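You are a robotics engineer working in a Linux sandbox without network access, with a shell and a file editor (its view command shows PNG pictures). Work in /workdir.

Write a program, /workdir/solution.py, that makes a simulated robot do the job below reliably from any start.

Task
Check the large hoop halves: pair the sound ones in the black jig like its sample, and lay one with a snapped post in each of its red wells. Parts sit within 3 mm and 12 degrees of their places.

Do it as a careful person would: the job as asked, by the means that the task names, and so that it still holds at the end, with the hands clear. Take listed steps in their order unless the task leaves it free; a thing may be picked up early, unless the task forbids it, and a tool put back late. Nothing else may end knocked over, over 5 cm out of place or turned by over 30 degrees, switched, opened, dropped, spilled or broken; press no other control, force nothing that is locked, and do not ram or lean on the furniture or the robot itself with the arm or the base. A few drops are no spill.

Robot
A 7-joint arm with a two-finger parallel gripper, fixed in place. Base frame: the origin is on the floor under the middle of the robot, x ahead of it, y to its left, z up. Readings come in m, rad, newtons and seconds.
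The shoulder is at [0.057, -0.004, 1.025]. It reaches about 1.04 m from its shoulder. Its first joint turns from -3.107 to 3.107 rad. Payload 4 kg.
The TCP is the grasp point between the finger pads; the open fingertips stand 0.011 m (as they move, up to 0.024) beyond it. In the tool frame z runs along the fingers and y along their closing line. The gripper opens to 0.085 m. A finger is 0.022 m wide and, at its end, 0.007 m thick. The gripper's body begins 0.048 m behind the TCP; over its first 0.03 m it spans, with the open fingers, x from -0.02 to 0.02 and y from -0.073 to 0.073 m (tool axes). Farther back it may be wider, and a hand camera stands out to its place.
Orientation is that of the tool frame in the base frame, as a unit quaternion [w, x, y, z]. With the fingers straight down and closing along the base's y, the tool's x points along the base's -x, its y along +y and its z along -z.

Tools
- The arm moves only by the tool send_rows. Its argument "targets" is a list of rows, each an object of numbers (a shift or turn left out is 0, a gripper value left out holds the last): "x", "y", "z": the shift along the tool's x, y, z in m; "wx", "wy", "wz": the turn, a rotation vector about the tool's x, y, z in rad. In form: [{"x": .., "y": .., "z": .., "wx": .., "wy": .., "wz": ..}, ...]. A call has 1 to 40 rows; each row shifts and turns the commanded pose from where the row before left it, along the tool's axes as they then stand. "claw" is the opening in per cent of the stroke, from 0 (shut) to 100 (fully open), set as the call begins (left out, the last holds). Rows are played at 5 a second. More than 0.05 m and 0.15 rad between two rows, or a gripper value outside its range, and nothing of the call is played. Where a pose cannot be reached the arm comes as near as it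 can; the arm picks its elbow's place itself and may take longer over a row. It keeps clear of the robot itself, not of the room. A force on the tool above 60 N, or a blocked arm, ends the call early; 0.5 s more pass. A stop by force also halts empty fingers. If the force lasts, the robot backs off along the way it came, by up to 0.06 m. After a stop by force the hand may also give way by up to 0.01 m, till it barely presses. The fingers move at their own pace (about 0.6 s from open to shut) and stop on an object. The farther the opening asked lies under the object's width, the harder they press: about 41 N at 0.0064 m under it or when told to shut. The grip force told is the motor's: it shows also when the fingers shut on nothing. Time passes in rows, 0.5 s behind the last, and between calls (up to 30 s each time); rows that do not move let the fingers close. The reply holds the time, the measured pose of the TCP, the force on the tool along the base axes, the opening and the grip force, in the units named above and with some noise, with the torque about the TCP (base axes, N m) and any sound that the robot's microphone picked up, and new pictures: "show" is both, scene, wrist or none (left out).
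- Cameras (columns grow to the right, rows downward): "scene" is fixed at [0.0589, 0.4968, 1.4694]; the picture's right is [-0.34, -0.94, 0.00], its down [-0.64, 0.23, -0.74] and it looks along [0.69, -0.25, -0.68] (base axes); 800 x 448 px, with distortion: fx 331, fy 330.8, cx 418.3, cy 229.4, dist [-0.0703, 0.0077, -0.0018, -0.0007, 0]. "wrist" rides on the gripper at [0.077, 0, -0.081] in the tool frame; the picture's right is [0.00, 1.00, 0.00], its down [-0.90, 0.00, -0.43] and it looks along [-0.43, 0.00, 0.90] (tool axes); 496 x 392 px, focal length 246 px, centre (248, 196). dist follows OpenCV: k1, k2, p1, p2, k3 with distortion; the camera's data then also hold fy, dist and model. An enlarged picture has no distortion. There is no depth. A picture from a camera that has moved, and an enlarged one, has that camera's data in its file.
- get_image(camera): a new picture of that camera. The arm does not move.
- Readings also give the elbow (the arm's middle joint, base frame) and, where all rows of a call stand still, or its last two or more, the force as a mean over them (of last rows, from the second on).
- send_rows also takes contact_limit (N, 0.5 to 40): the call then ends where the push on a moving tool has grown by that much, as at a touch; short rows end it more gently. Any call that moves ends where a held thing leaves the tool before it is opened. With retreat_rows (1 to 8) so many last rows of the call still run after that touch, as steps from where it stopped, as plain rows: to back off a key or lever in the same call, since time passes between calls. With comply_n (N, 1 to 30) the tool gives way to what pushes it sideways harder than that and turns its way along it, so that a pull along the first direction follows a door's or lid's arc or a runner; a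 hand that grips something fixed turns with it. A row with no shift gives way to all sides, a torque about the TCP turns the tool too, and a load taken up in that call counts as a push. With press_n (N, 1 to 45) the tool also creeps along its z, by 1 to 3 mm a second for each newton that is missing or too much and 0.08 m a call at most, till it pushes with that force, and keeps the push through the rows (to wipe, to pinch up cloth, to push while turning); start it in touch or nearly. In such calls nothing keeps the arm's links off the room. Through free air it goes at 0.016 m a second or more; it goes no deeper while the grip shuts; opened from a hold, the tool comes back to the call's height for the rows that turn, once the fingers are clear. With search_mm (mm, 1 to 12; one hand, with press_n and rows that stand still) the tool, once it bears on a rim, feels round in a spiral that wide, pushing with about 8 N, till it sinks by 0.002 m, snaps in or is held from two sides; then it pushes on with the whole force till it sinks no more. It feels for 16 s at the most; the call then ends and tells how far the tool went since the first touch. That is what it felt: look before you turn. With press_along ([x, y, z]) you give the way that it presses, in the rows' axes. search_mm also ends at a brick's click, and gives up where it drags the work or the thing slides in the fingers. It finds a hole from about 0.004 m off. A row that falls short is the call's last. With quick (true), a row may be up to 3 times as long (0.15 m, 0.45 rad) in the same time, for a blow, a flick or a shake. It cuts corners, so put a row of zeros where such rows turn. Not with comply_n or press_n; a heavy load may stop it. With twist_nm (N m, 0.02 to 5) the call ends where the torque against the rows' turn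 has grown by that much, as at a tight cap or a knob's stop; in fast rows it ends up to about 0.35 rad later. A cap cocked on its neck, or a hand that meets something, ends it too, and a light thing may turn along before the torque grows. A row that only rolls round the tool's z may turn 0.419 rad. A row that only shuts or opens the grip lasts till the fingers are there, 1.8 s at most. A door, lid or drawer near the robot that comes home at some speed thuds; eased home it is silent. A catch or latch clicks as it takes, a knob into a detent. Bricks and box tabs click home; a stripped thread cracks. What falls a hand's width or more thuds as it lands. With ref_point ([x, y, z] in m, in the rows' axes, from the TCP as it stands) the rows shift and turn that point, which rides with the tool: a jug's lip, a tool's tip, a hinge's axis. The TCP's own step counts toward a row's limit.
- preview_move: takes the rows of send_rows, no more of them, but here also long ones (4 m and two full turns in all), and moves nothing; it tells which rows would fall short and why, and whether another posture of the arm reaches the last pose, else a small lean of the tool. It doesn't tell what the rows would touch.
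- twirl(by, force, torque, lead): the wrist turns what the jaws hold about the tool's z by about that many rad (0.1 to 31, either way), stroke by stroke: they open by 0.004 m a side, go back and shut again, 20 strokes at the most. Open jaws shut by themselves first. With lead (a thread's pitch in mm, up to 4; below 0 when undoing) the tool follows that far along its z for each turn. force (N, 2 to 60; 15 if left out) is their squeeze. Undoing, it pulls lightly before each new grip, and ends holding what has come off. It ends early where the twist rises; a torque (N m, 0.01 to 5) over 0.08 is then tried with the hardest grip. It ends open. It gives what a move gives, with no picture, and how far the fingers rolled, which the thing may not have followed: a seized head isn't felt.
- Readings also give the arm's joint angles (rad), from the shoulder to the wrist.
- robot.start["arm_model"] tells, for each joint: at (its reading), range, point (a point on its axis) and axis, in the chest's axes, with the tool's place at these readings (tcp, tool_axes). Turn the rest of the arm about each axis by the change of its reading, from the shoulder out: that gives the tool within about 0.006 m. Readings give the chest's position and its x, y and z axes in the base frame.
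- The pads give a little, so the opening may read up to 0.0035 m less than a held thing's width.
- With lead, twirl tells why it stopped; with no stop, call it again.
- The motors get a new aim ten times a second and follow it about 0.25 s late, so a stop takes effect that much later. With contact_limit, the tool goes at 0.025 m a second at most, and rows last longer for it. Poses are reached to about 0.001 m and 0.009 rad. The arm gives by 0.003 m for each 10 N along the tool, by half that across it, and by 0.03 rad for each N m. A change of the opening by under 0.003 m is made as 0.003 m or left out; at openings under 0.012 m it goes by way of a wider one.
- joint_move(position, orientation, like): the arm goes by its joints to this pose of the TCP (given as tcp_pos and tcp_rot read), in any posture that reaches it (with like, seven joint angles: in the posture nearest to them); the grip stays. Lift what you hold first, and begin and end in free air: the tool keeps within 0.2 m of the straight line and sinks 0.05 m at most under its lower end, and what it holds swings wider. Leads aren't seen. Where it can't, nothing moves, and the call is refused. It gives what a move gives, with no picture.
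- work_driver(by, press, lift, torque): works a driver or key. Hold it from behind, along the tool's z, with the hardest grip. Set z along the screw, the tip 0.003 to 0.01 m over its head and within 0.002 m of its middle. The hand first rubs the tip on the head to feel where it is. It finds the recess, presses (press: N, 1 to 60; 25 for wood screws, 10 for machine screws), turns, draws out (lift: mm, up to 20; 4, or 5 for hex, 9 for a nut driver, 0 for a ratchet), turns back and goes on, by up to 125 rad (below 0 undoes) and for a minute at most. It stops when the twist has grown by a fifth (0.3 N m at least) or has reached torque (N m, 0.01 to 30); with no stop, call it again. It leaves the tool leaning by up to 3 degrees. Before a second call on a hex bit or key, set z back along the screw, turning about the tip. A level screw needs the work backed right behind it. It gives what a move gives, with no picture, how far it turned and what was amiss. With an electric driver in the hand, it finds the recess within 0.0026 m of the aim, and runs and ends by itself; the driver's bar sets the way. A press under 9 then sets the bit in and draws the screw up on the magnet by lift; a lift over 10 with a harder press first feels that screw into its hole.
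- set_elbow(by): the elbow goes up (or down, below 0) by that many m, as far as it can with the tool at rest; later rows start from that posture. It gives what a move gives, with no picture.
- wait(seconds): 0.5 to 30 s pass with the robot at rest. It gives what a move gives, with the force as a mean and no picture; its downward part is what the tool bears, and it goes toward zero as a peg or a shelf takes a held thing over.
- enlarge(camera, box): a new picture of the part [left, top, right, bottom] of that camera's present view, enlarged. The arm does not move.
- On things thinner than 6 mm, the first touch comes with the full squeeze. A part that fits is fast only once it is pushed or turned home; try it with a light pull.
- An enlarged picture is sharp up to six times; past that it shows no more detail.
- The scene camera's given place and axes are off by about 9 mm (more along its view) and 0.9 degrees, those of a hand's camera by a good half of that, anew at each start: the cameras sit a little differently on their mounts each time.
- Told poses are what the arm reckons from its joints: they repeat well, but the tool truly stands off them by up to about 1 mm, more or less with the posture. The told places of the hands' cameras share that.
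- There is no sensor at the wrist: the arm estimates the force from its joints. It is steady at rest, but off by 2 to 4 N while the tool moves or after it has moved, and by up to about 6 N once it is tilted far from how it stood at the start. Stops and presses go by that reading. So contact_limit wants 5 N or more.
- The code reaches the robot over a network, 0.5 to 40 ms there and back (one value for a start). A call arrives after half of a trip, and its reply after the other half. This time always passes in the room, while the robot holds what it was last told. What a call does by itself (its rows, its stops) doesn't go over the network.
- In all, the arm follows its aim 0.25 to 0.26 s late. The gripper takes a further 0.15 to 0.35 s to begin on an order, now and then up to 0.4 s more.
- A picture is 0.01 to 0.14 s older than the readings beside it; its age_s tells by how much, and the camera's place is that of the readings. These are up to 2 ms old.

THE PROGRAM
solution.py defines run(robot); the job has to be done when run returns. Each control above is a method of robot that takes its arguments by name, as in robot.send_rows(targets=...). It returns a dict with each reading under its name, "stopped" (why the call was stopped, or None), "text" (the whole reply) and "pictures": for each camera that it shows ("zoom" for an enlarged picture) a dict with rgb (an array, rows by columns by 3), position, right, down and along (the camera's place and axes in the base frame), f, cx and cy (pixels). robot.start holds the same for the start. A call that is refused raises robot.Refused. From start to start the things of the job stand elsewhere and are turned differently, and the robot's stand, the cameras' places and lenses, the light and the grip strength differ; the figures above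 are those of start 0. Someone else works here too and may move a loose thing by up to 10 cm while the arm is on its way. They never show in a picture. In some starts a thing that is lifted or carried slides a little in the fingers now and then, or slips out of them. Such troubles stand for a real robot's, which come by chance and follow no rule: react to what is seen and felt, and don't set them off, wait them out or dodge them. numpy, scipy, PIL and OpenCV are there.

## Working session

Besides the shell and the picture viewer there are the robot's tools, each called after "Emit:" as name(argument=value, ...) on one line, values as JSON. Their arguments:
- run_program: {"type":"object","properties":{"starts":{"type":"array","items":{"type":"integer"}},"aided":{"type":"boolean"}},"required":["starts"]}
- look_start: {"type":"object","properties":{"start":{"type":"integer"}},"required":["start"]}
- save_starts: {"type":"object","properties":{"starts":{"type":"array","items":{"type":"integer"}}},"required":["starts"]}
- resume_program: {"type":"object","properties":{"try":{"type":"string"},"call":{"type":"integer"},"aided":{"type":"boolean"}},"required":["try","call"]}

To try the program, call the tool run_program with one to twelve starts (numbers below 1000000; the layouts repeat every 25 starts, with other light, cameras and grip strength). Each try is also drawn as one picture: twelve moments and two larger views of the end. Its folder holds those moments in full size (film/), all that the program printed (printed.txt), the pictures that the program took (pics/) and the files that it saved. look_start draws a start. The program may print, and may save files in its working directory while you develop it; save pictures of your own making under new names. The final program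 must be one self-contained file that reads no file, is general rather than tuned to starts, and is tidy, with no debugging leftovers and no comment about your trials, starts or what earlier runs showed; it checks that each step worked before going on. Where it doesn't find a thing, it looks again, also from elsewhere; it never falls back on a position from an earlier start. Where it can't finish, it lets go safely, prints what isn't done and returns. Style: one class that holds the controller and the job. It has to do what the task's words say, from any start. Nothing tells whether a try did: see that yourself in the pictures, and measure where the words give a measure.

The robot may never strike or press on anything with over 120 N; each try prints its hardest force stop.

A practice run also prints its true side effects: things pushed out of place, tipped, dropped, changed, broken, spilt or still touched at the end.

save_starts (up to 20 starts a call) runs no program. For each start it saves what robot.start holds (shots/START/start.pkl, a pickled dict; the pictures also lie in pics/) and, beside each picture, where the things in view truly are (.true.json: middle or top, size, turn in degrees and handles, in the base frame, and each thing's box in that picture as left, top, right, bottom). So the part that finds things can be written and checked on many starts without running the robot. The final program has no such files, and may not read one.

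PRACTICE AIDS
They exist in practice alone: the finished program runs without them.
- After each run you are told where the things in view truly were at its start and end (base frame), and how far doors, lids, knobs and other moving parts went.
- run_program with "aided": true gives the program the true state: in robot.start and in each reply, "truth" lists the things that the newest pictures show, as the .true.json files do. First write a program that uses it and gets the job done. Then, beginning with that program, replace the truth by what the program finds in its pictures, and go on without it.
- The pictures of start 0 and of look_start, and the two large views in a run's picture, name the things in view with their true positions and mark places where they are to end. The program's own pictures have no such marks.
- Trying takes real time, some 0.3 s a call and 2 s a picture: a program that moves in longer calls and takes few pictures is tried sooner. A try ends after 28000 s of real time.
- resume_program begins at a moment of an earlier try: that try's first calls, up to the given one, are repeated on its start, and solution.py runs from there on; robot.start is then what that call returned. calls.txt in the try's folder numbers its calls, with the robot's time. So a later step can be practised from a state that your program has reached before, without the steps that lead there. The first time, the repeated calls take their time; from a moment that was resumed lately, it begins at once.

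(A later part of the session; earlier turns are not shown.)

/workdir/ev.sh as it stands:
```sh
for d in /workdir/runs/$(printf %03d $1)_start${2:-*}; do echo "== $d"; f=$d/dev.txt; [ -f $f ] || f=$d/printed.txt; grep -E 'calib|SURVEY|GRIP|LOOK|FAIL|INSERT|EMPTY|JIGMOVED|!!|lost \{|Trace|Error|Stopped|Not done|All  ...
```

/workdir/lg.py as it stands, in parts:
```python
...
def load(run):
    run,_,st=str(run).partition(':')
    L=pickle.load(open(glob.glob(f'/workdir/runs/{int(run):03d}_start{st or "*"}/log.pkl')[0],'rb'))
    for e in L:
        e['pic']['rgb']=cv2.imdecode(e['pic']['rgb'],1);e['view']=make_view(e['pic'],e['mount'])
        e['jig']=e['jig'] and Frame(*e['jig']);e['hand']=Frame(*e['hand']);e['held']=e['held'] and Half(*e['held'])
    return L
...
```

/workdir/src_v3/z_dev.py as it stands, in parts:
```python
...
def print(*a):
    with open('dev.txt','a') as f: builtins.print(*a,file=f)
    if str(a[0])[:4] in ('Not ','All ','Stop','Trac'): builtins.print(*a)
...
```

```bash
cd /workdir && sed -n 1,520p src/b_job.py
```

```text
# ---------------------------------------------------------------- the hand

def hand_rot(heading, tilt=0.0, roll=0.0):
    """The hand with its camera towards the heading and its fingers tilted that way."""
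    return about_z(heading) @ FINGERS_DOWN @ turn([0, tilt, 0]) @ turn([roll, 0, 0])


def hand_angles(rot):
    return Rotation.from_matrix(rot @ FINGERS_DOWN).as_euler("ZYX") * [1, -1, 1]


def row_between(start, end):
    shift = to_local(start, to_world(end, -TIP * UP)) + TIP * UP
    spin = Rotation.from_matrix(start.rot.T @ end.rot).as_rotvec()
    return dict(zip(("x", "y", "z", "wx", "wy", "wz"), np.r_[shift, spin].tolist()))


def make_grip(point, heading, tilt, opening, shut, cost):
    """A grip at a point given in mm; tilted, the pads' lower corner is at that point."""
    rot = hand_rot(np.radians(heading), tilt)
    pos = np.array(point) * MM + PAD * np.sign(tilt) * rot[:, 0]
    return Grip(pos, rot, opening * MM, shut * MM, cost)


def grips_for(half):
    """Ways to hold a half, in its frame.

    Those at no cost suit its next step: into the jig, or a quarter turn towards lying flat.
    The others serve to fetch a half that lies far off, hemmed in or awkwardly turned.
    """
    side = SIDE[half.kind]
    if half.lie == "standing":
        x, y, _ = to_local(half, middle(half)) / MM
        for heading, along in itertools.product((90, 270), (-5, 5)):
            yield make_grip((x, y + along, 7), heading, 0, 14, 0, 0)
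            for tilt in (0, 0.55, 0.8):
                yield make_grip((x, y + along, 2.5), heading, tilt, 20, 0, 1 + tilt)
        return
    # The pads pass over a post half's low knuckle.
    x, y, z, heading, shut = (3.3, -1.4, 3.0, -14, 25.6) if side > 0 else (-6, -1.2, 3.7, 14, 22.7)
    upturned = half.lie == "upturned"
    if upturned:
        shut = 22.7
        yield make_grip((7 * side, -1.7, 1), heading + 90 - 90 * side, 0.95, 38, shut, 0)
    aside = about_z(np.radians(heading))[:, 0] * (8.3 if side > 0 else 0)    # clears the post half
    for flip in (0, 180):
        yield make_grip(aside + (x, y, z), heading + flip, 0, 38, shut, 1.0 * upturned)
        yield make_grip((10.5 * side, -2, 3), 80 * side + flip, 0, 19, 2, 1.5)
        for tilt in (0.55, 0.8):
            yield make_grip((x, y, 2), heading + flip, tilt, 38, shut, 1 + tilt)
            for angle in (45, 70, 95, 120):
                point = 13 * radial(side, np.radians(angle)) + 2.3 * UP
                yield make_grip(point, side * angle + flip, tilt, 19, 0, 2 + tilt)


def is_ready(half, grip):
    """Whether a half, held so, can go straight into the jig."""
    return half.lie == "flat" and not grip.cost


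def finger_hull(opening):
    """Points on the outside of the fingers and their links, in the hand's frame."""
    levels = [(0, 11, 0), (0, 11, 4), (0, 11, 7.5), (10, 11, 14), (25, 11, 17),
              (42, 14, 24), (58, 20, 32), (75, 20, 40)]
    return np.array([(along * wide * MM, side * (opening / 2 + thick * MM), -back * MM)
                     for back, wide, thick in levels
                     for along in np.linspace(-1, 1, 7) for side in (-1, 1)])


class HoopSorter:
    """The arm's controller and the job."""

    def __init__(self, robot):
        self.robot = robot
        self.reply = robot.start
        self.aim = self.start_hand = self.hand()
        model = robot.start["arm_model"]
        shoulder, elbow, wrist = np.array(model["point"])[[1, 3, 5]]
        self.shoulder = shoulder + robot.start["chest position"]
        self.arm_length = np.linalg.norm(elbow - shoulder) + np.linalg.norm(wrist - elbow)
        self.hand_length = np.linalg.norm(model["tcp"] - wrist) + TIP
        self.mount = np.zeros(6)
        self.jig = None
        self.loose = []       # halves that are still to be placed
        self.seated = {}      # by index into PLACES: the half as it sits, in the jig's frame
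        self.grip = None      # the grip in use
        self.spot = None      # a pose of the hand at which the held half can be let go
        self.held = None      # the half in the fingers, in the hand's frame
        self.misses = []      # grips that failed
        self.mishaps = []     # where the hand was when something went wrong
        self.jig_fresh = True     # the jig has been located since the last half went in

    # ------------------------------------------------------------ moving

    def hand(self):
        rot = Rotation.from_quat(np.roll(self.reply["tcp_rot"], -1)).as_matrix()
        return Frame(self.reply["tcp_pos"] + TIP * rot[:, 2], rot)

    def angles(self, pose):
        """Heading, tilt and roll, with the heading counted so that the last joint can follow."""
        angles = hand_angles(pose.rot)
        outward = bearing(pose.pos - self.shoulder)
        angles[0] = outward + wrap(angles[0] - outward)
        return angles

    def stretch(self, pose):
        """The way from the shoulder to the wrist at this pose of the hand."""
        return to_world(pose, -self.hand_length * UP) - self.shoulder

    def reaches(self, pose):
        return 0.3 < np.linalg.norm(self.stretch(pose)) < self.arm_length - 17 * MM

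    def drawn_in(self, pose):
        """The pose, drawn in level as far as it takes to keep the elbow bent."""
        stretch = self.stretch(pose)
        room = np.sqrt((self.arm_length - 7 * MM) ** 2 - stretch[2] ** 2)
        excess = max(0.0, 1 - room / flat_distance(stretch, 0))
        return Frame(pose.pos - excess * stretch * [1, 1, 0], pose.rot)

    def move(self, *goals, opening=None, step=0.045, rest=4, trust=0.4, **options):
        """Take the hand through these poses; False if the move ended early.

        The arm creeps on for a moment after a move, so rest still rows end it.
        The commanded pose isn't told, so it is tracked, and drawn towards the readings by trust.
        """
        path = [self.aim]
        for goal in goals:
            start, angles = path[-1], self.angles(path[-1])
            shift, swing = goal.pos - start.pos, self.angles(goal) - angles
            count = int(max(np.linalg.norm(shift) / step, abs(swing).sum() / 0.14)) + 1
            path += [self.drawn_in(Frame(start.pos + k * shift, hand_rot(*(angles + k * swing))))
                     for k in np.arange(1, count + 1) / count]
        path += [path[-1]] * rest
        if opening is not None:
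            options["claw"] = 100 * opening / STROKE
        rows = list(map(row_between, path, path[1:]))
        for first in range(0, len(rows), 40):
            self.reply = self.robot.send_rows(targets=rows[first:first + 40], **options)
            if self.reply["stopped"] or "out of reach" in self.reply["text"]:
                self.aim = self.hand()
                return False
        aim, hand = path[-1], self.hand()
        slack = Rotation.from_matrix(hand.rot @ aim.rot.T).as_rotvec()
        self.aim = Frame(aim.pos + trust * (hand.pos - aim.pos), turn(trust * slack) @ aim.rot)
        return True

    def above(self, pose, height):
        """The pose, raised if need be to this height over the table."""
        return raised(pose, max(0.0, self.jig.pos[2] + height - pose.pos[2]))

    def swing_to(self, pose):
        """Go to a pose in free air by the joints, with the elbow up and the wrist unwound."""
        like = [bearing(pose.pos - self.shoulder), 0.5, 0, 1.5, 0, 0.8, 0]
        with suppress(self.robot.Refused):
            self.reply = self.robot.joint_move(
                position=to_world(pose, -TIP * UP).tolist(), like=like,
                orientation=np.roll(Rotation.from_matrix(pose.rot).as_quat(), 1).tolist())
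            self.aim = self.hand()

    def travel(self, pose, **options):
        """Take the hand to a pose, over everything that stands near the jig.

        The arm changes its posture if a joint gets to its end or the wrist has flipped over.
        """
        pose = self.above(pose, CLEAR_HEIGHT)
        arrived = self.move(self.above(self.aim, CLEAR_HEIGHT), pose, **options)
        if not arrived or self.reply["joint angles"][5] < 0:
            self.move(self.above(self.aim, 2 * CLEAR_HEIGHT))
            self.swing_to(self.drawn_in(self.above(pose, 2 * CLEAR_HEIGHT)))
            if not self.move(pose, **options):
                raise RuntimeError("the arm doesn't get where it is sent")

    def settle(self, pose, across):
        """Bring the hand closely onto a pose, most closely along the direction across.

        The joints stick on tiny corrections, so each new approach starts a little higher.
        """
        self.move(pose)
        for _ in range(10):
            miss = self.hand().pos - pose.pos
            if abs(miss @ across) < 0.25 * MM and np.linalg.norm(miss) < 0.7 * MM:
                break
            target = pose._replace(pos=pose.pos - 0.3 * miss)
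            if not self.move(raised(target, 2 * MM), target, trust=0.2):
                break

    # ------------------------------------------------------------ looking

    def viewpoint(self, point, distant=False):
        """A pose from which the camera looks down on a point, clear of the fingers."""
        sight = np.array([-0.06, 0, 0.24] if distant else [0.03, 0, 0.115])
        for tilt in np.arange(0.4 if distant else 0.0, 0.85, 0.1):
            rot = hand_rot(bearing(point - self.shoulder), tilt)
            pose = Frame(point - rot @ sight, rot)
            if np.linalg.norm(self.stretch(pose)) < self.arm_length - 25 * MM:
                break
        return pose

    def view(self):
        return make_view(self.reply["pictures"]["wrist"], self.mount)

    def zoom(self, point, size):
        """An enlarged view of a square of this size round a point."""
        camera = make_view(self.robot.start["pictures"]["wrist"], self.mount)
        camera = placed(self.hand(), relative(self.start_hand, camera))
        shape = np.array(camera.rgb.shape[1::-1])
        half = shape / 2 * np.clip(size / pixel_size(camera, point) / shape[1], 1 / 6, 1)
        centre = np.clip(project(camera, point), half, shape - half)
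        box = np.round(np.r_[centre - half, centre + half]).astype(int).tolist()
        reply = self.robot.enlarge(camera="wrist", box=box)
        return make_view(reply["pictures"]["zoom"], self.mount)

    def search_jig(self):
        """Look along the table until the jig shows."""
        ahead = bearing(self.start_hand.pos - self.shoulder) / 2
        for distance, aside in itertools.product((0.52, 0.62), (0, 0.45, -0.45, 0.9, -0.9)):
            heading = ahead + aside
            spot = self.shoulder + about_z(heading) @ [distance, 0, 0]
            self.swing_to(Frame(np.r_[spot[:2], self.start_hand.pos[2]], hand_rot(heading, 0.44)))
            self.move(opening=0, show="wrist")
            jig = find_jig(self.view())
            if jig is not None:
                return jig
        raise RuntimeError("the jig is nowhere in sight")

    def calibrate(self):
        """Measure the camera's mount and the jig's place on the stops, seen from all sides."""
        pictures = [self.reply["pictures"]["wrist"]]
        for along, height, heading, tilt in (
                (-0.02, 0.14, 0, 0.44), (-0.02, 0.12, -1.6, 0), (-0.08, 0.07, -1.6, 0.6),
                (0.02, 0.06, -1.6, -0.2), (0.06, 0.1, 0, 0), (-0.11, 0.1, 0, 0),
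                (-0.06, 0.06, 1.6, -0.2), (0.03, 0.07, 1.6, 0.6), (0.02, 0.06, 1.6, 0)):
            self.move(Frame(to_world(self.jig, [along, -0.02, height]),
                            hand_rot(yaw_of(self.jig) + np.pi / 2 + heading, tilt)),
                      opening=STROKE, show="wrist")
            pictures.append(self.reply["pictures"]["wrist"])
            self.mount, self.jig, misses = fit_mount(pictures, self.mount, self.jig)
        return len(misses) >= 70 and misses.std() < 0.5 * MM

    def locate_jig(self):
        """Look down on the jig and take its place anew; True if it has moved."""
        before, table = to_world(self.jig, NESTS), self.jig.pos[2]
        for aside in (0, 0.04, -0.04):
            self.travel(self.viewpoint(to_world(self.jig, [aside, -0.02, 0.02])), show="wrist")
            jig = track_jig(self.view(), table)
            if jig is not None:
                self.jig, self.jig_fresh = jig, True
                return flat_distance(to_world(jig, NESTS), before).max() > 1.5 * MM
            self.search_jig()
            self.jig = track_jig(self.view(), table) or self.jig
        raise RuntimeError("the jig's stops can't be made out")

    def check_seats(self, indices):
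        """Look closely at one nest or well, and strike off the halves that don't sit in it."""
        view = self.zoom(to_world(self.jig, PLACES[indices[0]].pos + 4 * MM * UP), 0.05)
        jig, white = align_nests(view, self.jig) or self.jig, whiteness(view)
        sound = True
        for index in indices:
            half = relative(jig, fit_half(view, white, placed(jig, self.seated.pop(index))))
            sound = sound and half.score > 0.55 and fits_place(half, PLACES[index])
            if sound:
                self.seated[index] = half
        return sound

    def seated_with(self, index):
        """The seated halves of the nest or well that this place belongs to."""
        return [other for other in sorted(self.seated)
                if flat_distance(PLACES[other].pos, PLACES[index].pos) < MM]

    def inspect_jig(self):
        """Check all placed halves from two opposite sides, which shows one that lies high."""
        listed = dict(self.seated)
        for heading, backwards in ((np.pi, False), (0, True)):
            firsts = {self.seated_with(index)[0] for index in self.seated}
            for index in sorted(firsts, key=lambda index: PLACES[index].pos[0], reverse=backwards):
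                self.move(placed(self.jig, Frame(PLACES[index].pos + 0.04 * UP, hand_rot(heading))),
                          opening=50 * MM, rest=2)
                self.check_seats(self.seated_with(index))
        if len(self.seated) < len(listed) and self.locate_jig():
            self.seated = listed
            self.inspect_jig()

    def in_place(self):
        return [placed(self.jig, half) for half in SAMPLE + list(self.seated.values())]

    def is_new(self, point, gap):
        known = self.in_place() + self.loose
        return all(flat_distance(point, middle(half)) > gap for half in known)

    def read(self, point, size, reach):
        """The flat half near a point of the table or the jig, or None; and the view of it."""
        stray = np.all(abs(to_local(self.jig, point)[:2]) < PLATE + 5 * MM)
        point = np.r_[point[:2], self.jig.pos[2] + HEIGHT / 2 + stray * (FLOOR + RIM) / 2]
        view = self.zoom(point, size)
        novel = unexplained(view, self.jig, self.in_place())
        return read_half(view, novel, point, reach, stray), view

    def look_at(self, listed):
        """A listed half as it is seen from close by, or None; and the view of it."""
        point = np.r_[middle(listed)[:2], self.jig.pos[2]]
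        self.travel(self.viewpoint(point + HEIGHT / 2 * UP), opening=38 * MM, rest=2)
        half, view = self.read(point, 2 * SURROUNDINGS, 6 * MM)
        if half is not None:
            upturned = not on_jig(self.jig, half) and underside_shows(view, half) > 0.5
            return half._replace(lie="upturned" if upturned else "flat"), view
        for lump in spot_lumps(view, unexplained(view, self.jig, self.in_place()), point, 0.05):
            if flat_distance(middle(lump), point) < 10 * MM:
                swing = about_z(np.pi * (lump.rot[:, 0] @ listed.rot[:, 0] < 0))
                return placed(Frame(middle(lump) - swing @ middle(lump), swing), lump), view
        return None, view

    def sweep(self, depth, spacing):
        """Look along the jig from high up and list the new halves; returns other bright lumps."""
        lumps = []
        for along in spacing * np.arange(-2, 3):
            self.travel(self.viewpoint(to_world(self.jig, [along, depth, 0]), distant=True),
                        opening=0, rest=1, show="wrist")
            view, centre = self.view(), to_world(self.jig, [along, depth + 0.08, 0])
            novel = unexplained(view, self.jig, self.in_place())
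            lumps += spot_lumps(view, novel, centre, 0.2)
            for point in spot_arcs(view, novel, centre, 0.26):
                half = self.is_new(point, 11 * MM) and self.read(point, 0.07, 8 * MM)[0]
                if half and self.is_new(middle(half), 5 * MM):
                    self.loose.append(half)
        return lumps

    def check_lumps(self, lumps):
        """While a half is missing, look closely at the lumps near where something went wrong."""
        def distance(lump):
            gaps = [flat_distance(middle(lump), spot) for spot in self.mishaps]
            return min(gaps, default=np.inf) + 0.03 * self.misses_on(lump)

        lumps = sorted((lump for lump in lumps if distance(lump) < 0.16), key=distance)
        while lumps and len(self.loose) < len(self.open_places()):
            point = middle(lumps[0])
            half = self.is_new(point, 8 * MM) and self.look_at(lumps[0])[0]
            if half and self.is_new(middle(half), 5 * MM):
                self.loose.append(half)
            lumps = [lump for lump in lumps if flat_distance(middle(lump), point) > 8 * MM]

    def survey(self):
        """Find every half that isn't yet in its place; look closely at a kind that is over."""
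        self.loose = []
        for depth, spacing in ((-0.06, 0.15), (-0.15, 0.2), (0.03, 0.12)):
            lumps = self.sweep(depth, spacing)
            if self.locate_jig():
                self.loose = []
                continue
            self.check_lumps(lumps)
            over = Counter(half.kind for half in self.loose if half.lie == "flat") - self.wanted()
            looks = [self.look_at(half)[0] if half.kind in over else half for half in self.loose]
            self.loose = [half for half in looks if half is not None]
            if len(self.loose) >= len(self.open_places()):
                break

    # ------------------------------------------------------------ handling

    def misses_on(self, half):
        return sum(flat_distance(middle(half), miss.pos) < 0.02 for miss in self.misses)

    def choose_grip(self, half, view):
        """The best grip on a half that the arm reaches and the fingers have room for."""
        low, bulky = clearance_maps(view, half, self.jig)
        stray = on_jig(self.jig, half)
        level = Frame(np.r_[half.pos[:2], self.jig.pos[2] + stray * (FLOOR + 0.3 * MM)],
                      about_z(yaw_of(half)))

        def cost(grip):
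            hull = to_world(grip, finger_hull(grip.opening))
            cells = ((hull - middle(half))[:, 1::-1].T + SURROUNDINGS) / MM
            heights = hull[:, 2] - level.pos[2]
            gap = min(map_coordinates(low, cells[:, heights < HEIGHT + MM], order=1, cval=1).min(),
                      map_coordinates(bulky, cells[:, heights < 0.066], order=1, cval=1).min())
            heading, tilt, _ = self.angles(grip)
            twist = abs(heading - bearing(grip.pos - self.shoulder))
            failures = sum(flat_distance(grip.pos, miss.pos) < 4 * MM
                           and abs(grip.rot - miss.rot).max() < 0.2 for miss in self.misses)
            return (grip.cost + 0.1 * twist + 10 * (twist > 2.5 - min(tilt, 0.55)) + 2 * failures
                    + 2 * np.sqrt(max(0, 1.5 - gap / MM)))

        grips = [placed(level, grip) for grip in grips_for(half)]
        grip = min(filter(self.reaches, grips), key=cost, default=None)
        return grip._replace(cost=1) if grip and stray else grip

    def holding(self):
        """Whether a half is between the fingers, and squarely so if it is bound for the jig."""
        square = is_ready(self.held, self.grip)
        least, most = (4.6 * MM, 32 * MM) if square else (1.5 * MM, self.grip.opening - MM)
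        return (self.reply["finger_force"] > 4
                and self.grip.shut + least < self.reply["gripper_width"] < most)

    def pick(self, half, grip):
        """Take a half off the table or the jig; False if it isn't in the fingers afterwards."""
        self.travel(grip, opening=grip.opening, rest=1)
        if not self.move(raised(grip, HOVER), contact_limit=TOUCH):
            return False
        if half.lie != "standing" and not on_jig(self.jig, half):
            view = self.zoom(middle(half), 0.055)
            white = whiteness(view)
            seen = fit_half(view, white, half)
            misread = is_ready(half, grip) and kind_of(view, white, seen) != half.kind
            if seen.score < 0.5 or misread:
                return False
            grip, half = placed(seen, relative(half, grip)), seen
        arrived = self.move(grip, contact_limit=TOUCH)
        miss = self.hand().pos - grip.pos
        if not arrived:
            if is_ready(half, grip) or miss[2] > 4 * MM:
                return False
            self.move(raised(self.aim, 0.8 * MM))
        elif abs(miss[2]) > 0.6 * MM or np.linalg.norm(miss) > 1.5 * MM:
            self.move(raised(grip, 2 * MM), grip, contact_limit=TOUCH)
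        shut = self.move(opening=grip.shut, rest=2, trust=0)
        hand = self.hand()
        centred = half._replace(pos=half.pos - to_local(hand, grip.pos)[1] * hand.rot[:, 1])
        self.grip, self.held = grip, relative(hand, centred)
        if not (shut and self.holding()):
            self.release()
        return self.held is not None

    def release(self):
        """Open the fingers where they are and draw them back."""
        self.move(opening=self.grip.opening - MM, rest=2, trust=0)
        self.held = None
        self.move(self.aim._replace(pos=to_world(self.aim, -HOVER * UP)))

    def carry(self, pose, **options):
        """Bring the held half over a pose of the hand; False if it is lost on the way."""
        height = CARRY_HEIGHT + (10 * MM if self.grip.cost else 0)
        arrived = self.move(self.above(self.aim, height), self.above(pose, height), pose, **options)
        if not arrived and self.holding():
            self.travel(pose)
            arrived = self.move(pose, **options)
        if not self.holding():
            self.release()
        return arrived and self.held is not None

    def lay_down(self):
        """Set the held half down on its spot of the table; None if there is none to set down."""
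        if self.held is not None:
            self.carry(raised(self.spot, 12 * MM), rest=1)
        if self.held is None:
            return None
        self.move(raised(self.spot, 0.7 * MM), rest=2, contact_limit=TOUCH)
        half = placed(self.hand(), self.held)
        self.release()
        return half

    def free_spot(self, near):
        """A point of bare table, well within the upright hand's reach."""
        spots = to_world(self.jig, [(x, y, 0) for x in np.arange(-0.3, 0.31, 0.02)
                                    for y in np.arange(-0.15, 0, 0.02)
                                    if abs(x) > 0.19 or y < -0.11])
        taken = [middle(half) for half in self.loose] + [near]
        for _ in range(8):
            room = flat_distance(spots[:, None], np.array(taken)).min(1)
            merit = (20 * np.minimum(room, 0.06) - 0.5 * flat_distance(spots, near)
                     - 2 * abs(flat_distance(spots, self.shoulder) - 0.6))
            spot = spots[merit.argmax()]
            self.travel(self.viewpoint(spot), rest=1)
            if is_bare(self.zoom(spot, 0.1), spot, 0.038):
                return spot
            taken.append(spot)
        raise RuntimeError("there is no free spot on the table")

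    def landing(self, half, grip):
        """The pose of the hand that leaves a half on a free spot, better fit for its next step."""
        spot = self.free_spot(grip.pos)
        heading, tilt, _ = self.angles(grip)
        outward = bearing(grip.pos - self.shoulder)
        twist, roll = heading - outward, 0
        height = grip.pos[2] - spot[2] - FLOOR * on_jig(self.jig, half)
        if half.lie != "flat" and grip.cost:
            facing = self.angles(placed(half, next(grips_for(half))))[0] - outward
            twist = np.clip(wrap(twist + np.copysign(1.2, facing) - facing), -1.7, 1.7)
        elif half.lie == "upturned":
            twist, tilt, height = np.copysign(1.4, twist), -0.45, 5.5 * MM
        elif half.lie == "standing":
            way = np.sign(grip.rot[:, 1] @ half.rot[:, 0])
            twist, roll, height = -0.6 * way, 0.8 * way, 8 * MM
        heading = bearing(spot - self.shoulder) + twist
        return Frame(spot + height * UP, hand_rot(heading, tilt, roll))

    def entry(self, index):
        """The pose in which a half has the most room to go into its place, in the jig's frame."""
        place = PLACES[index]
        if place.kind == "post":
            return place._replace(pos=place.pos + [0, 0.35 * MM, 0.7 * MM], rot=about_z(-0.015))
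        if place.kind == "broken":
            return raised(place, 2.3 * MM)
        post = self.seated[index - 1]
        x, y, _ = (post.pos - place.pos) / MM
        offset = np.array([np.clip(x / 2 - 0.1, -0.4, 0.3), np.clip(y - 0.3, -0.7, 0.4), 1.0]) * MM
        return place._replace(pos=place.pos + offset,
                              rot=about_z(np.clip(wrap(yaw_of(post)) + 0.025, -0.03, 0.07)))

    def hand_for(self, half):
        """The upright pose of the hand that brings the held half to this pose."""
        rot = hand_rot(hand_angles(half.rot @ self.held.rot.T)[0])
        return Frame(half.pos - rot @ self.held.pos, rot)

    def check_held(self, view):
        """Measure the half in the fingers; False if it no longer lies as it was taken."""
        expected = placed(self.hand(), self.held)
        seen = fit_half(view, whiteness(view), expected)
        shift, swing = middle(seen) - middle(expected), wrap(yaw_of(seen) - yaw_of(expected))
        if seen.score < 0.45 or np.linalg.norm(shift) > 1.2 * MM or abs(swing) > 0.07:
            return False
        blend = seen._replace(pos=0.75 * seen.pos + 0.25 * expected.pos,
                              rot=about_z(0.75 * swing) @ expected.rot)
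        self.held = relative(self.hand(), blend)
        return True

    def insert(self, entry):
        """Lower the held half to this pose; False if it keeps meeting something."""
        for x, y, yaw in ((0, 0, 0), (0, 0, 0), (0.4, 0, 0), (-0.4, 0, 0),
                          (0, 0.4, 0.02), (0, -0.4, -0.02)):
            pose = self.hand_for(placed(entry, Frame(np.array([x, y, 0]) * MM, about_z(yaw))))
```

```bash
cd /workdir && sed -n 520,660p src/b_job.py; cat src/z_dev.py; cat src/x2.py
```

```text
            pose = self.hand_for(placed(entry, Frame(np.array([x, y, 0]) * MM, about_z(yaw))))
            self.settle(raised(pose, 4.3 * MM), self.jig.rot[:, 0])
            if not self.holding():
                return False
            self.move(pose, step=2.5 * MM, rest=2, trust=0)
            if self.hand().pos[2] - pose.pos[2] < 1.1 * MM:
                return True
        return False

    def put(self, index):
        """Bring the held half to its place; False unless it is then seen to sit there."""
        entry = self.entry(index)
        if not self.carry(raised(self.hand_for(placed(self.jig, entry)), 10 * MM)):
            return False
        view = self.zoom(middle(placed(self.hand(), self.held)), 0.045)
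        jig = align_nests(view, self.jig)
        if jig is None and entry.kind != "broken" and not self.jig_fresh:
            return False
        if not (self.check_held(view) and self.insert(placed(jig or self.jig, entry))):
            return False
        self.release()
        self.seated[index], self.jig_fresh = PLACES[index], False
        return self.check_seats(self.seated_with(index))

    # ------------------------------------------------------------ the job

    def open_places(self):
        return [index for index in range(len(PLACES)) if index not in self.seated]

    def wanted(self):
        return Counter(PLACES[index].kind for index in self.open_places())

    def next_task(self, in_order=True):
        """The next half to move and its place, which is None if it has to be laid right first."""
        def effort(half):
            gaps = [flat_distance(middle(half), middle(other))
                    for other in self.loose if other is not half]
            return flat_distance(half.pos, self.shoulder) - 5 * min(gaps + [0.06])

        strays = [half for half in self.loose if on_jig(self.jig, half)]
        others = sorted((half for half in self.loose if not on_jig(self.jig, half)), key=effort)
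        tasks = [(half, None) for half in sorted(strays, key=lambda half: half.kind != "catch")]
        tasks += [(half, None) for half in others if half.lie != "flat"]
        pairing = any(PLACES[index].kind != "broken" for index in self.open_places())
        for index in self.open_places():
            place = placed(self.jig, PLACES[index])
            ready = {"post": True, "catch": index - 1 in self.seated,
                     "broken": not (pairing and in_order)}[place.kind]
            if ready and all(flat_distance(middle(half), place.pos) > 0.04 for half in strays):
                tasks += [(half, index) for half in others
                          if (half.kind, half.lie) == (place.kind, "flat")]
        return min(tasks, key=lambda task: self.misses_on(task[0]) // 3, default=None)

    def handle(self, listed, index):
        """Put a half in its place, or first lay it so that it can be gripped well.

        False if things may no longer lie as they are listed.
        """
        self.loose = [half for half in self.loose if half is not listed]
        half, view = self.look_at(listed)
        grip = half and self.choose_grip(half, view)
        if grip is None:
            return False
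        ready = is_ready(half, grip)
        if ready and (index is None or half.kind != PLACES[index].kind):
            self.loose.append(half)
            return True
        self.spot = grip if ready else self.landing(half, grip)
        if self.pick(half, grip) and ready and self.put(index):
            return True
        laid = self.lay_down()
        if laid is None:
            self.misses.append(grip)
        if laid is None or ready or on_jig(self.jig, half):
            return False
        if not grip.cost:
            if half.lie == "standing":
                return False
            ahead = about_z(self.angles(self.spot)[0])
            laid = standing_half(np.r_[middle(laid)[:2], self.jig.pos[2]], ahead)
        self.loose.append(laid)
        return True

    def work(self):
        for _ in range(3):
            self.jig = self.search_jig()
            if self.calibrate():
                break
        else:
            raise RuntimeError("the jig can't be measured well enough")
        most, fruitless = 0, 0
        while self.open_places() and fruitless < 18:
            self.survey()
            task = self.next_task() or self.next_task(in_order=False)
            fruitless += 1 if task else 6
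            for _ in range(3 * len(PLACES)):
                if task is None:
                    break
                if not self.handle(*task):
                    self.mishaps.append(self.hand().pos)
                    break
                task = self.next_task()
            self.locate_jig()
            self.inspect_jig()
            if len(self.seated) > most:
                most, fruitless = len(self.seated), 0

    def withdraw(self):
        """Set down what is still held, and take the hand up and away from the work."""
        if self.held is not None:
            self.move(raised(self.aim, self.spot.pos[2] - self.aim.pos[2]), contact_limit=TOUCH)
            self.release()
        if self.jig is not None:
            self.move(self.above(self.aim, 2 * CLEAR_HEIGHT))

    def run(self):
        for step in (self.work, self.withdraw):
            try:
                step()
            except (RuntimeError, ValueError, self.robot.Refused) as trouble:
                print("Stopped:", trouble)
        for kind, count in self.wanted().items():
            print(f"Not done: {count} of the {kind} halves not in place.")
        if not self.wanted():
            print("All halves are in place.")


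def run(robot):
    HoopSorter(robot).run()


# ---- development logging
import pickle, traceback, inspect, builtins
def print(*a):
    with open('dev.txt','a') as f: builtins.print(*a,file=f)
    if str(a[0])[:4] in ('Not ','All ','Stop','Trac'): builtins.print(*a)
FEEL=False
class Tap:
    def __init__(s, robot):
        s.r=robot; s.start=robot.start; s.Refused=robot.Refused; s.n=0; s.truth=None; s.log=[]; s.job=None; s.t=0
    def __getattr__(s, name):
        def call(**kw):
            r=getattr(s.r,name)(**kw); s.n+=1; s.t=r.get('t',s.t)
            if r.get('pictures'):
                s.truth=r.get('truth')
                st=[f.function for f in inspect.stack(0)[1:12] if f.function[0] not in '<_' and f.function not in ('w','move','travel','zoom','run','work','handle')]
                for k,p in r['pictures'].items():
                    p=dict(p);p['rgb']=cv2.imencode('.png',np.asarray(p['rgb']))[1]
                    s.log.append(dict(n=s.n,cam=k,pic=p,stack=st,mount=s.job.mount,jig=s.job.jig and tuple(s.job.jig),truth=s.truth,held=s.job.held and tuple(s.job.held),hand=tuple(s.job.hand()),point=getattr(s.job,'zp',None),seated={k:tuple(v) for k,v in s.job.seated.items()}))
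            ls=[l for l in r['text'].split('\n') if any(w in l for w in ('stop','reach','sound','heard','short'))and 'stops so far' not in l]
            if ls: print('   !!',s.n,name,ls,r.get('tcp_pos'),r.get('gripper_width'),r.get('joint angles'))
            return r
        return call
def fh(h):
    return 'None' if not h else f'{h.kind if h.lie=="flat" else h.lie.upper()+h.kind[0]} {(middle(h)*1000).round(1)} yaw {np.degrees(wrap(yaw_of(h))):.1f} sc {h.score:.2f}'
class Dev(HoopSorter):
    def p(s,*a): print(f'[{s.robot.n} {s.robot.t:.0f}]',*a)
    def tr(s,P):
        T=[t for t in s.robot.truth or [] if 'half' in t['name']]
        if not T: return ''
        t=min(T,key=lambda t:np.linalg.norm(t['centre']-P))
        return f"| T {t['name'][:6]} {t['centre']} {t['yaw']} {t['tilt']}" if flat_distance(t['centre'],P)<.02 else '| T none'
    def zoom(s,point,size):
        s.zp=point; s.zv=super().zoom(point,size); return s.zv
    def calibrate(s):
        r=super().calibrate(); s.p('calib',r,s.mount,s.jig.pos,np.degrees(yaw_of(s.jig)).round(2))
        if FEEL:
            for k,hd in ((5,np.pi),(2,0)):
                P=placed(s.jig,Frame(NESTS[k]+(RIM-FLOOR)*UP,hand_rot(hd)))
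                s.move(raised(P,.03),opening=.03); s.move(raised(P,.003)); s.move(raised(P,-.002),step=.001,trust=0)
                s.p('!! feel',((s.hand().pos-P.pos)*1000).round(1),s.reply['wrist_force']); s.move(raised(P,.03))
        return r
    def survey(s):
        s.quiet=True; super().survey(); s.quiet=False
        s.p('SURVEY',dict(Counter(('J' if on_jig(s.jig,h) else '')+(h.kind if h.lie=='flat' else h.lie) for h in s.loose)),'open',[PLACES[i].kind[0] for i in s.open_places()],sorted(round(float(h.score),2) for h in s.loose)[:4])
    def inspect_jig(s):
        b=set(s.seated); super().inspect_jig(); s.p('INSPECT lost',b-set(s.seated),s.jig.pos)
    def read(s,point,size,reach):
        h,v=super().read(point,size,reach)
        if not getattr(s,'quiet',0) or (h and h.score<.8): s.p(' read',fh(h),s.tr(point))
        return h,v
    def look_at(s,l):
        h,v=super().look_at(l)
        if l.lie!='flat' or (h and h.lie!='flat') or on_jig(s.jig,l) or getattr(s,'quiet',0): s.p(' LOOK',l.lie,fh(h),h and h.lie!='standing' and round(underside_shows(v,h),2),s.tr(middle(l)))
        return h,v
    def choose_grip(s,h,v):
        g=super().choose_grip(h,v)
        if not g or g.cost: s.p(' GRIP',g and (g.cost,s.angles(g).round(2),g.opening),'r',flat_distance(h.pos,s.shoulder).round(3))
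        return g
    def pick(s,h,g):
        r=super().pick(h,g); s.p(' pick' if r else ' PICKFAIL',s.reply['gripper_width'],s.reply['finger_force'],'z',((s.hand().pos[2]-s.jig.pos[2])*1000).round(1)); return r
    def release(s):
        if not s.holding(): s.p(' RELEASE-EMPTY',s.reply['gripper_width'],s.reply['finger_force'],s.hand().pos)
        super().release()
    def move(s,*g,**k):
        h=s.hand(); r=super().move(*g,**k)
        if not g and s.held is not None: s.p(' drift',((s.hand().pos-h.pos)@s.jig.rot*1000).round(2),np.degrees(s.angles(h)[0]).round())
        return r
    def locate_jig(s):
        j=s.jig; r=super().locate_jig(); t=s.jig
        s.p(' jig' if not r else ' JIGMOVED',((t.pos-j.pos)*1000).round(2),np.degrees(wrap(yaw_of(t)-yaw_of(j))).round(2),len(match_stops(s.view(),s.jig,.005)[0])); return r
    def check_held(s,v):
        e=placed(s.hand(),s.held); r=super().check_held(v);f=fit_half(v,whiteness(v),e);a=align_nests(v,s.jig)
        s.p(' held' if r else ' HELDFAIL',((middle(f)-middle(e))@s.hand().rot*1000).round(2)[:2],np.degrees(wrap(yaw_of(f)-yaw_of(e))).round(1),round(f.score,2),s.reply['gripper_width'],'align',a and (to_local(s.jig,a.pos)[:2]*1000).round(2),(middle(e)[2]*1000).round(1),s.tr(middle(e)))
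        return r
    def swing_to(s,p):
        q=s.reply['joint angles']; super().swing_to(p)
        if s.jig: s.p('!! swing',q,s.reply['joint angles'])
    def settle(s,*a):
        s.ns+=1; return super().settle(*a)
    def insert(s,e):
        s.ns=0;n=s.robot.n; r=super().insert(e); h=relative(e,placed(s.hand(),s.held))
        s.p(' insert' if r and s.ns==1 else ' INSERT',r,s.ns,s.robot.n-n,(h.pos*1000).round(2),np.degrees(wrap(yaw_of(h))).round(1),s.reply['wrist_force']); return r
    def check_seats(s,ii):
        b=dict(s.seated); r=super().check_seats(ii); v=s.zv; a=align_nests(v,s.jig); j=a or s.jig
        for i in ii:
            h=relative(j,fit_half(v,whiteness(v),placed(j,b[i])))
            out, thick = wall(SIDE[h.kind], np.linspace(0, 1, 15));radii = flat_distance(to_world(h, out * RING), PLACES[i].pos)[:, None]
            ov = max((radii + thick - GROOVE).max(), (BOSS - radii + thick).max())
            s.p(' sits' if i in s.seated else ' SITSFAIL',i,((h.pos-PLACES[i].pos)*1000).round(2)[:2],np.degrees(wrap(yaw_of(h))).round(1),'sc',round(h.score,2),'ov',round(ov*1000,2),'al',a and (to_local(s.jig,a.pos)[:2]*1000).round(2),s.tr(middle(placed(s.jig,h))))
        return r
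    def handle(s,h,i):
        s.p('HANDLE',i,fh(h)); r=super().handle(h,i)
        if not r: s.p('SETBACK')
        return r
def run(robot):
    np.set_printoptions(suppress=True,linewidth=200,precision=4)
    tap=Tap(robot); job=tap.job=Dev(tap)
    try: job.run()
    except Exception: print(traceback.format_exc())
    pickle.dump(tap.log,open('log.pkl','wb'))

class Dev(Dev):
    rng=None; drops=0
    def carry(s,pose,**k):
        s.rng=s.rng or np.random.default_rng(int(abs(s.mount[0])*1e9))
        if not s.grip.cost and inspect.stack(0)[1].function=='put' and s.drops<6 and s.rng.random()<.4:
            a,b=s.above(s.aim,CARRY_HEIGHT),s.above(pose,CARRY_HEIGHT)
            while True:
                u=min(1,s.rng.random()*1.1); P=a.pos+u*(b.pos-a.pos)
                if np.all(abs(to_local(s.jig,P)[:2])<PLATE+.012) and s.rng.random()<.3 or not s.is_new(P,.022): break
            s.move(a,Frame(P,hand_rot(*(s.angles(a)+u*(s.angles(b)-s.angles(a))))),rest=1)
            s.move(b,opening=.04,rest=1); s.move(opening=s.grip.shut,rest=1); s.drops+=1
            s.travel(s.viewpoint(P)); s.zoom(P-.02*UP,.09)
            T=[t for t in s.robot.truth if 'half' in t['name'] and flat_distance(t['centre'],P)<.05 and not(abs(t['centre'][2]-.77)<.0005 and t['tilt']<2 and abs(wrap(np.radians(t['yaw'])-yaw_of(s.jig)))<.1)]
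            s.p('!! DROP',s.held.kind,(to_local(s.jig,P)*1000).round(),[(t['name'][:4],t['centre'],t['yaw'],t['tilt']) for t in T])
            s.release(); return False
        return super().carry(pose,**k)
```

```bash
cd /workdir && N=80 W=170 sh ev.sh 22 36; ls runs | tail -8
```

```text
== /workdir/runs/022_start36
[11 38] calib False [-0.0044 -0.005   0.0032  0.0024  0.0007 -0.0035] [ 0.6745 -0.0503  0.7601] -90.16
[12 43] !! swing [-0.351, 0.925, -0.499, 1.169, 0.431, 1.15, 1.442] [-0.021, 0.264, -0.276, 1.836, 0.14, 0.614, -0.112]
[22 72] calib True [-0.0034 -0.0053  0.0031  0.0007 -0.001  -0.0045] [ 0.6762 -0.0771  0.7608] -90.02
[49 98] SURVEY {'catch': 7, 'post': 7, 'broken': 2}  [0.79, 0.89, 0.9, 0.93]
[86 156]  GRIP (1.5, array([ 0.7, -0. ,  0. ]), 0.019) r 0.506
[138 244] !! DROP post [43. 18. 28.] []
[138 244]  RELEASE-EMPTY 0.0224 0.0 [ 0.6654 -0.1135  0.904 ]
[172 288] SURVEY {'broken': 2, 'catch': 5, 'post': 4, 'Jpost': 1}  [0.76, 0.87, 0.87, 0.89]
[174 290]  LOOK flat post [ 693.5 -118.1  771.1] yaw -91.5 sc 0.89 -0.04 | T post h [0.695, -0.12, 0.77] -91.0 0
[174 290]  GRIP (1, array([-1.35, -0.  ,  0.  ]), 0.038) r 0.647
[214 350] SURVEY {'broken': 2, 'catch': 5, 'post': 5}  [0.77, 0.87, 0.89, 0.9]
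[306 514] !! DROP catch [-40. -33.  28.] [('bead', [0.643, -0.034, 0.772], -86.0, 12)]
[306 514]  RELEASE-EMPTY 0.0252 0.0 [ 0.6137 -0.0338  0.9037]
[346 566] SURVEY {'broken': 2, 'post': 2, 'Jcatch': 1, 'catch': 2}  [0.74, 0.89, 1.0, 1.0]
[348 568]  LOOK flat catch [641.3 -34.3 772.1] yaw -87.4 sc 1.00 0.0 | T beaded [0.643, -0.034, 0.772] -86.0 12
[348 568]  GRIP (1, array([ 1.37, -0.  ,  0.  ]), 0.038) r 0.583
[395 638] SURVEY {'catch': 3, 'broken': 2, 'post': 2}  [0.74, 0.89, 1.0, 1.0]
[437 708] !! DROP catch [135.   9.  28.] []
[437 708]  RELEASE-EMPTY 0.0252 0.2 [ 0.6565 -0.2013  0.9037]
[477 763] SURVEY {'broken': 2, 'post': 1, 'catch': 2}  [0.7, 1.0, 1.0, 1.0]
[479 766]  GRIP (1.55, array([-2.04,  0.55, -0.  ]), 0.038) r 0.622
[507 816]  GRIP (2.55, array([-0.46,  0.55,  0.  ]), 0.019) r 0.772
[530 856] !! DROP post [109. -56.  28.] [('post', [0.601, -0.163, 0.764], 178.0, 180)]
[530 856]  RELEASE-EMPTY 0.0224 0.0 [ 0.5923 -0.1765  0.9042]
[571 913]  LOOK flat UPTURNEDc [ 603.  -163.9  764.5] yaw -1.5 sc 0.88 1.08 | T post h [0.601, -0.163, 0.764] 178.0 180
[573 916]  LOOK flat catch [ 711.7 -370.6  764.5] yaw 111.2 sc 1.00 0.06 | T beaded [0.712, -0.371, 0.764] 111.0 0
[573 916] SURVEY {'broken': 2, 'upturned': 1, 'catch': 1}  [0.7, 0.88, 1.0, 1.0]
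[575 918]  LOOK upturned UPTURNEDc [ 603.  -164.2  764.5] yaw -1.7 sc 0.88 1.1 | T post h [0.601, -0.163, 0.764] 178.0 180
[580 927] !! swing [-0.532, 0.466, -0.281, 2.295, -0.126, -0.56, 0.209] [-0.344, 0.445, -0.035, 2.302, 0.045, -0.553, -0.007]
[591 948]  LOOK standing STANDINGc [ 584.7 -303.   764.5] yaw 52.0 sc 0.00 False | T post h [0.585, -0.303, 0.77] -40.0 90
[639 1020] SURVEY {'broken': 2, 'catch': 1, 'post': 1}  [0.77, 0.91, 1.0, 1.0]
[651 1047] !! DROP post [ 83. -48.  28.] [('post', [0.643, -0.141, 0.77], 88.0, 180)]
[651 1047]  RELEASE-EMPTY 0.0224 0.1 [ 0.5994 -0.1526  0.9036]
[692 1106]  LOOK flat catch [ 640.7 -143.5  771.3] yaw -92.4 sc 0.88 0.92 | T post h [0.643, -0.141, 0.77] 88.0 180
[694 1108]  LOOK flat catch [ 711.1 -370.5  764.5] yaw 111.2 sc 1.00 -0.01 | T beaded [0.712, -0.371, 0.764] 111.0 0
[694 1108] SURVEY {'broken': 2, 'Jcatch': 1, 'catch': 1}  [0.76, 0.88, 1.0, 1.0]
[696 1110]  LOOK flat catch [ 640.7 -143.8  771.4] yaw -92.2 sc 0.88 0.95 | T post h [0.643, -0.141, 0.77] 88.0 180
[696 1110]  GRIP (1, array([ 1.29, -0.  ,  0.  ]), 0.038) r 0.598
[745 1187]  LOOK flat UPTURNEDc [ 588.5 -292.5  764.5] yaw -109.9 sc 0.88 1.05 | T post h [0.592, -0.291, 0.764] 70.0 180
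[747 1189]  LOOK flat catch [ 711.2 -370.4  764.5] yaw 111.2 sc 1.00 0.07 | T beaded [0.712, -0.371, 0.764] 111.0 0
[747 1189] SURVEY {'broken': 2, 'upturned': 1, 'catch': 1}  [0.71, 0.88, 1.0, 1.0]
[749 1192]  LOOK upturned UPTURNEDc [ 588.5 -292.7  764.5] yaw -109.8 sc 0.89 0.83 | T post h [0.592, -0.291, 0.764] 70.0 180
[762 1216]  LOOK standing STANDINGc [ 543.5 -349.3  764.5] yaw -114.6 sc 0.00 False | T post h [0.547, -0.35, 0.77] 155.0 90
[810 1290] SURVEY {'broken': 2, 'post': 1, 'catch': 1}  [0.73, 0.99, 1.0, 1.0]
[822 1312] !! DROP post [ 76. -43.  28.] [('post', [0.635, -0.154, 0.771], -115.0, 4)]
[822 1312]  RELEASE-EMPTY 0.0224 0.0 [ 0.6032 -0.1458  0.9041]
[861 1368] SURVEY {'broken': 2, 'Jpost': 1, 'catch': 1}  [0.74, 0.86, 1.0, 1.0]
[863 1370]  LOOK flat post [ 633.  -152.3  771.5] yaw -114.9 sc 0.90 -0.01 | T post h [0.635, -0.154, 0.771] -115.0 4
[863 1370]  GRIP (1, array([-1.76, -0.  ,  0.  ]), 0.038) r 0.593
[911 1443] SURVEY {'broken': 2, 'post': 1, 'catch': 1}  [0.79, 0.87, 1.0, 1.0]
[920 1459]  HELDFAIL [-1.55 -0.  ] -1.2 0.7 0.0283 align [0.24 0.12] 780.9 | T post h [0.647, -0.118, 0.78] -91.0 0
[961 1522] SURVEY {'broken': 2, 'post': 1, 'catch': 1}  [0.76, 0.86, 1.0, 1.0]
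[979 1551]  GRIP (1.55, array([-1.44,  0.55,  0.  ]), 0.038) r 0.751
[1022 1625]  GRIP (2.55, array([-0.02,  0.55, -0.  ]), 0.019) r 0.814
[1042 1665]  HELDFAIL [-1.22 -0.19] 0.2 0.79 0.0283 align None 782.2 | T broken [0.648, -0.182, 0.783] -90.0 1
[1089 1738] SURVEY {'broken': 1}  [0.93]
All halves are in place.
020_start30
021_start28
022_start27
022_start32
022_start33
022_start34
022_start36
022_start38
```

```bash
cd /workdir && ls runs/022_start36 runs/022_start36/film; head -14 runs/022_start36/calls.txt | cut -c1-260; python3 - <<'E'
import pickle,numpy as np
np.set_printoptions(suppress=True,precision=4)
for r in ('022_start36','022_start33'):
    L=pickle.load(open(f'runs/{r}/log.pkl','rb'))
    last=None
    for e in L:
        J=[t for t in e['truth'] or [] if 'jig' in t['name']]
        if J:
            k=(tuple(J[0]['centre']),J[0]['yaw'])
            if k!=last or e['n']<12: print(r,e['n'],e['stack'][:3],k,e['hand'][0]); last=k
E
```

```text
runs/022_start36:
calls.txt
dev.txt
film
film.png
log.pkl
pics
printed.txt
solution.py

runs/022_start36/film:
00_0s.png
01_57s.png
02_107s.png
03_169s.png
04_266s.png
05_412s.png
06_664s.png
07_819s.png
08_1013s.png
09_1251s.png
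10_1540s.png
11_1811s.png
1 8.1 s joint_move
2 10.2 s send_rows
3 12.4 s send_rows
4 16.8 s send_rows
5 19.2 s send_rows
6 21.8 s send_rows
7 25.9 s send_rows
8 28.2 s send_rows
9 32.3 s send_rows
10 35.0 s send_rows
11 37.5 s send_rows
12 42.9 s joint_move
13 45.0 s send_rows
14 47.3 s send_rows
022_start36 2 ['search_jig'] ((0.675, -0.05, 0.767), -90.0) [0.5675 0.1046 0.9752]
022_start36 3 ['calibrate', 'calibrate'] ((0.675, -0.05, 0.767), -90.0) [0.5677 0.105  0.9747]
022_start36 4 ['calibrate', 'calibrate'] ((0.675, -0.05, 0.767), -90.0) [ 0.6484 -0.0359  0.9024]
022_start36 5 ['calibrate', 'calibrate'] ((0.675, -0.05, 0.767), -90.0) [ 0.6543 -0.0341  0.8838]
022_start36 6 ['calibrate', 'calibrate'] ((0.677, -0.077, 0.767), -90.0) [0.6535 0.0286 0.8373]
022_start36 7 ['calibrate', 'calibrate'] ((0.677, -0.077, 0.767), -90.0) [ 0.6544 -0.0701  0.8198]
022_start36 8 ['calibrate', 'calibrate'] ((0.677, -0.077, 0.767), -90.0) [ 0.6549 -0.1101  0.8596]
022_start36 9 ['calibrate', 'calibrate'] ((0.677, -0.077, 0.767), -90.0) [0.654  0.0602 0.8605]
022_start36 10 ['calibrate', 'calibrate'] ((0.677, -0.077, 0.767), -90.0) [0.6539 0.0095 0.8198]
022_start36 11 ['calibrate', 'calibrate'] ((0.677, -0.077, 0.767), -90.0) [ 0.6545 -0.0801  0.83  ]
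022_start33 2 ['search_jig'] ((0.725, 0.05, 0.767), -90.0) [0.5703 0.0871 0.9889]
022_start33 3 ['calibrate', 'calibrate'] ((0.725, 0.05, 0.767), -90.0) [0.5704 0.0871 0.9891]
022_start33 4 ['calibrate', 'calibrate'] ((0.725, 0.05, 0.767), -90.0) [0.7125 0.0712 0.9002]
022_start33 5 ['calibrate', 'calibrate'] ((0.725, 0.05, 0.767), -90.0) [0.7084 0.0725 0.8794]
022_start33 6 ['calibrate', 'calibrate'] ((0.725, 0.05, 0.767), -90.0) [0.7024 0.1305 0.8224]
022_start33 7 ['calibrate', 'calibrate'] ((0.725, 0.05, 0.767), -90.0) [0.7059 0.0308 0.8213]
022_start33 8 ['calibrate', 'calibrate'] ((0.725, 0.05, 0.767), -90.0) [ 0.7061 -0.0094  0.8604]
022_start33 9 ['calibrate', 'calibrate'] ((0.725, 0.05, 0.767), -90.0) [0.705  0.1607 0.8604]
022_start33 10 ['calibrate', 'calibrate'] ((0.725, 0.05, 0.767), -90.0) [0.7051 0.1105 0.8204]
022_start33 11 ['calibrate', 'calibrate'] ((0.725, 0.05, 0.767), -90.0) [0.7055 0.0204 0.8303]
022_start33 666 ['locate_jig', 'locate_jig'] ((0.732, 0.053, 0.767), -87.0) [0.6573 0.0008 0.7845]
```

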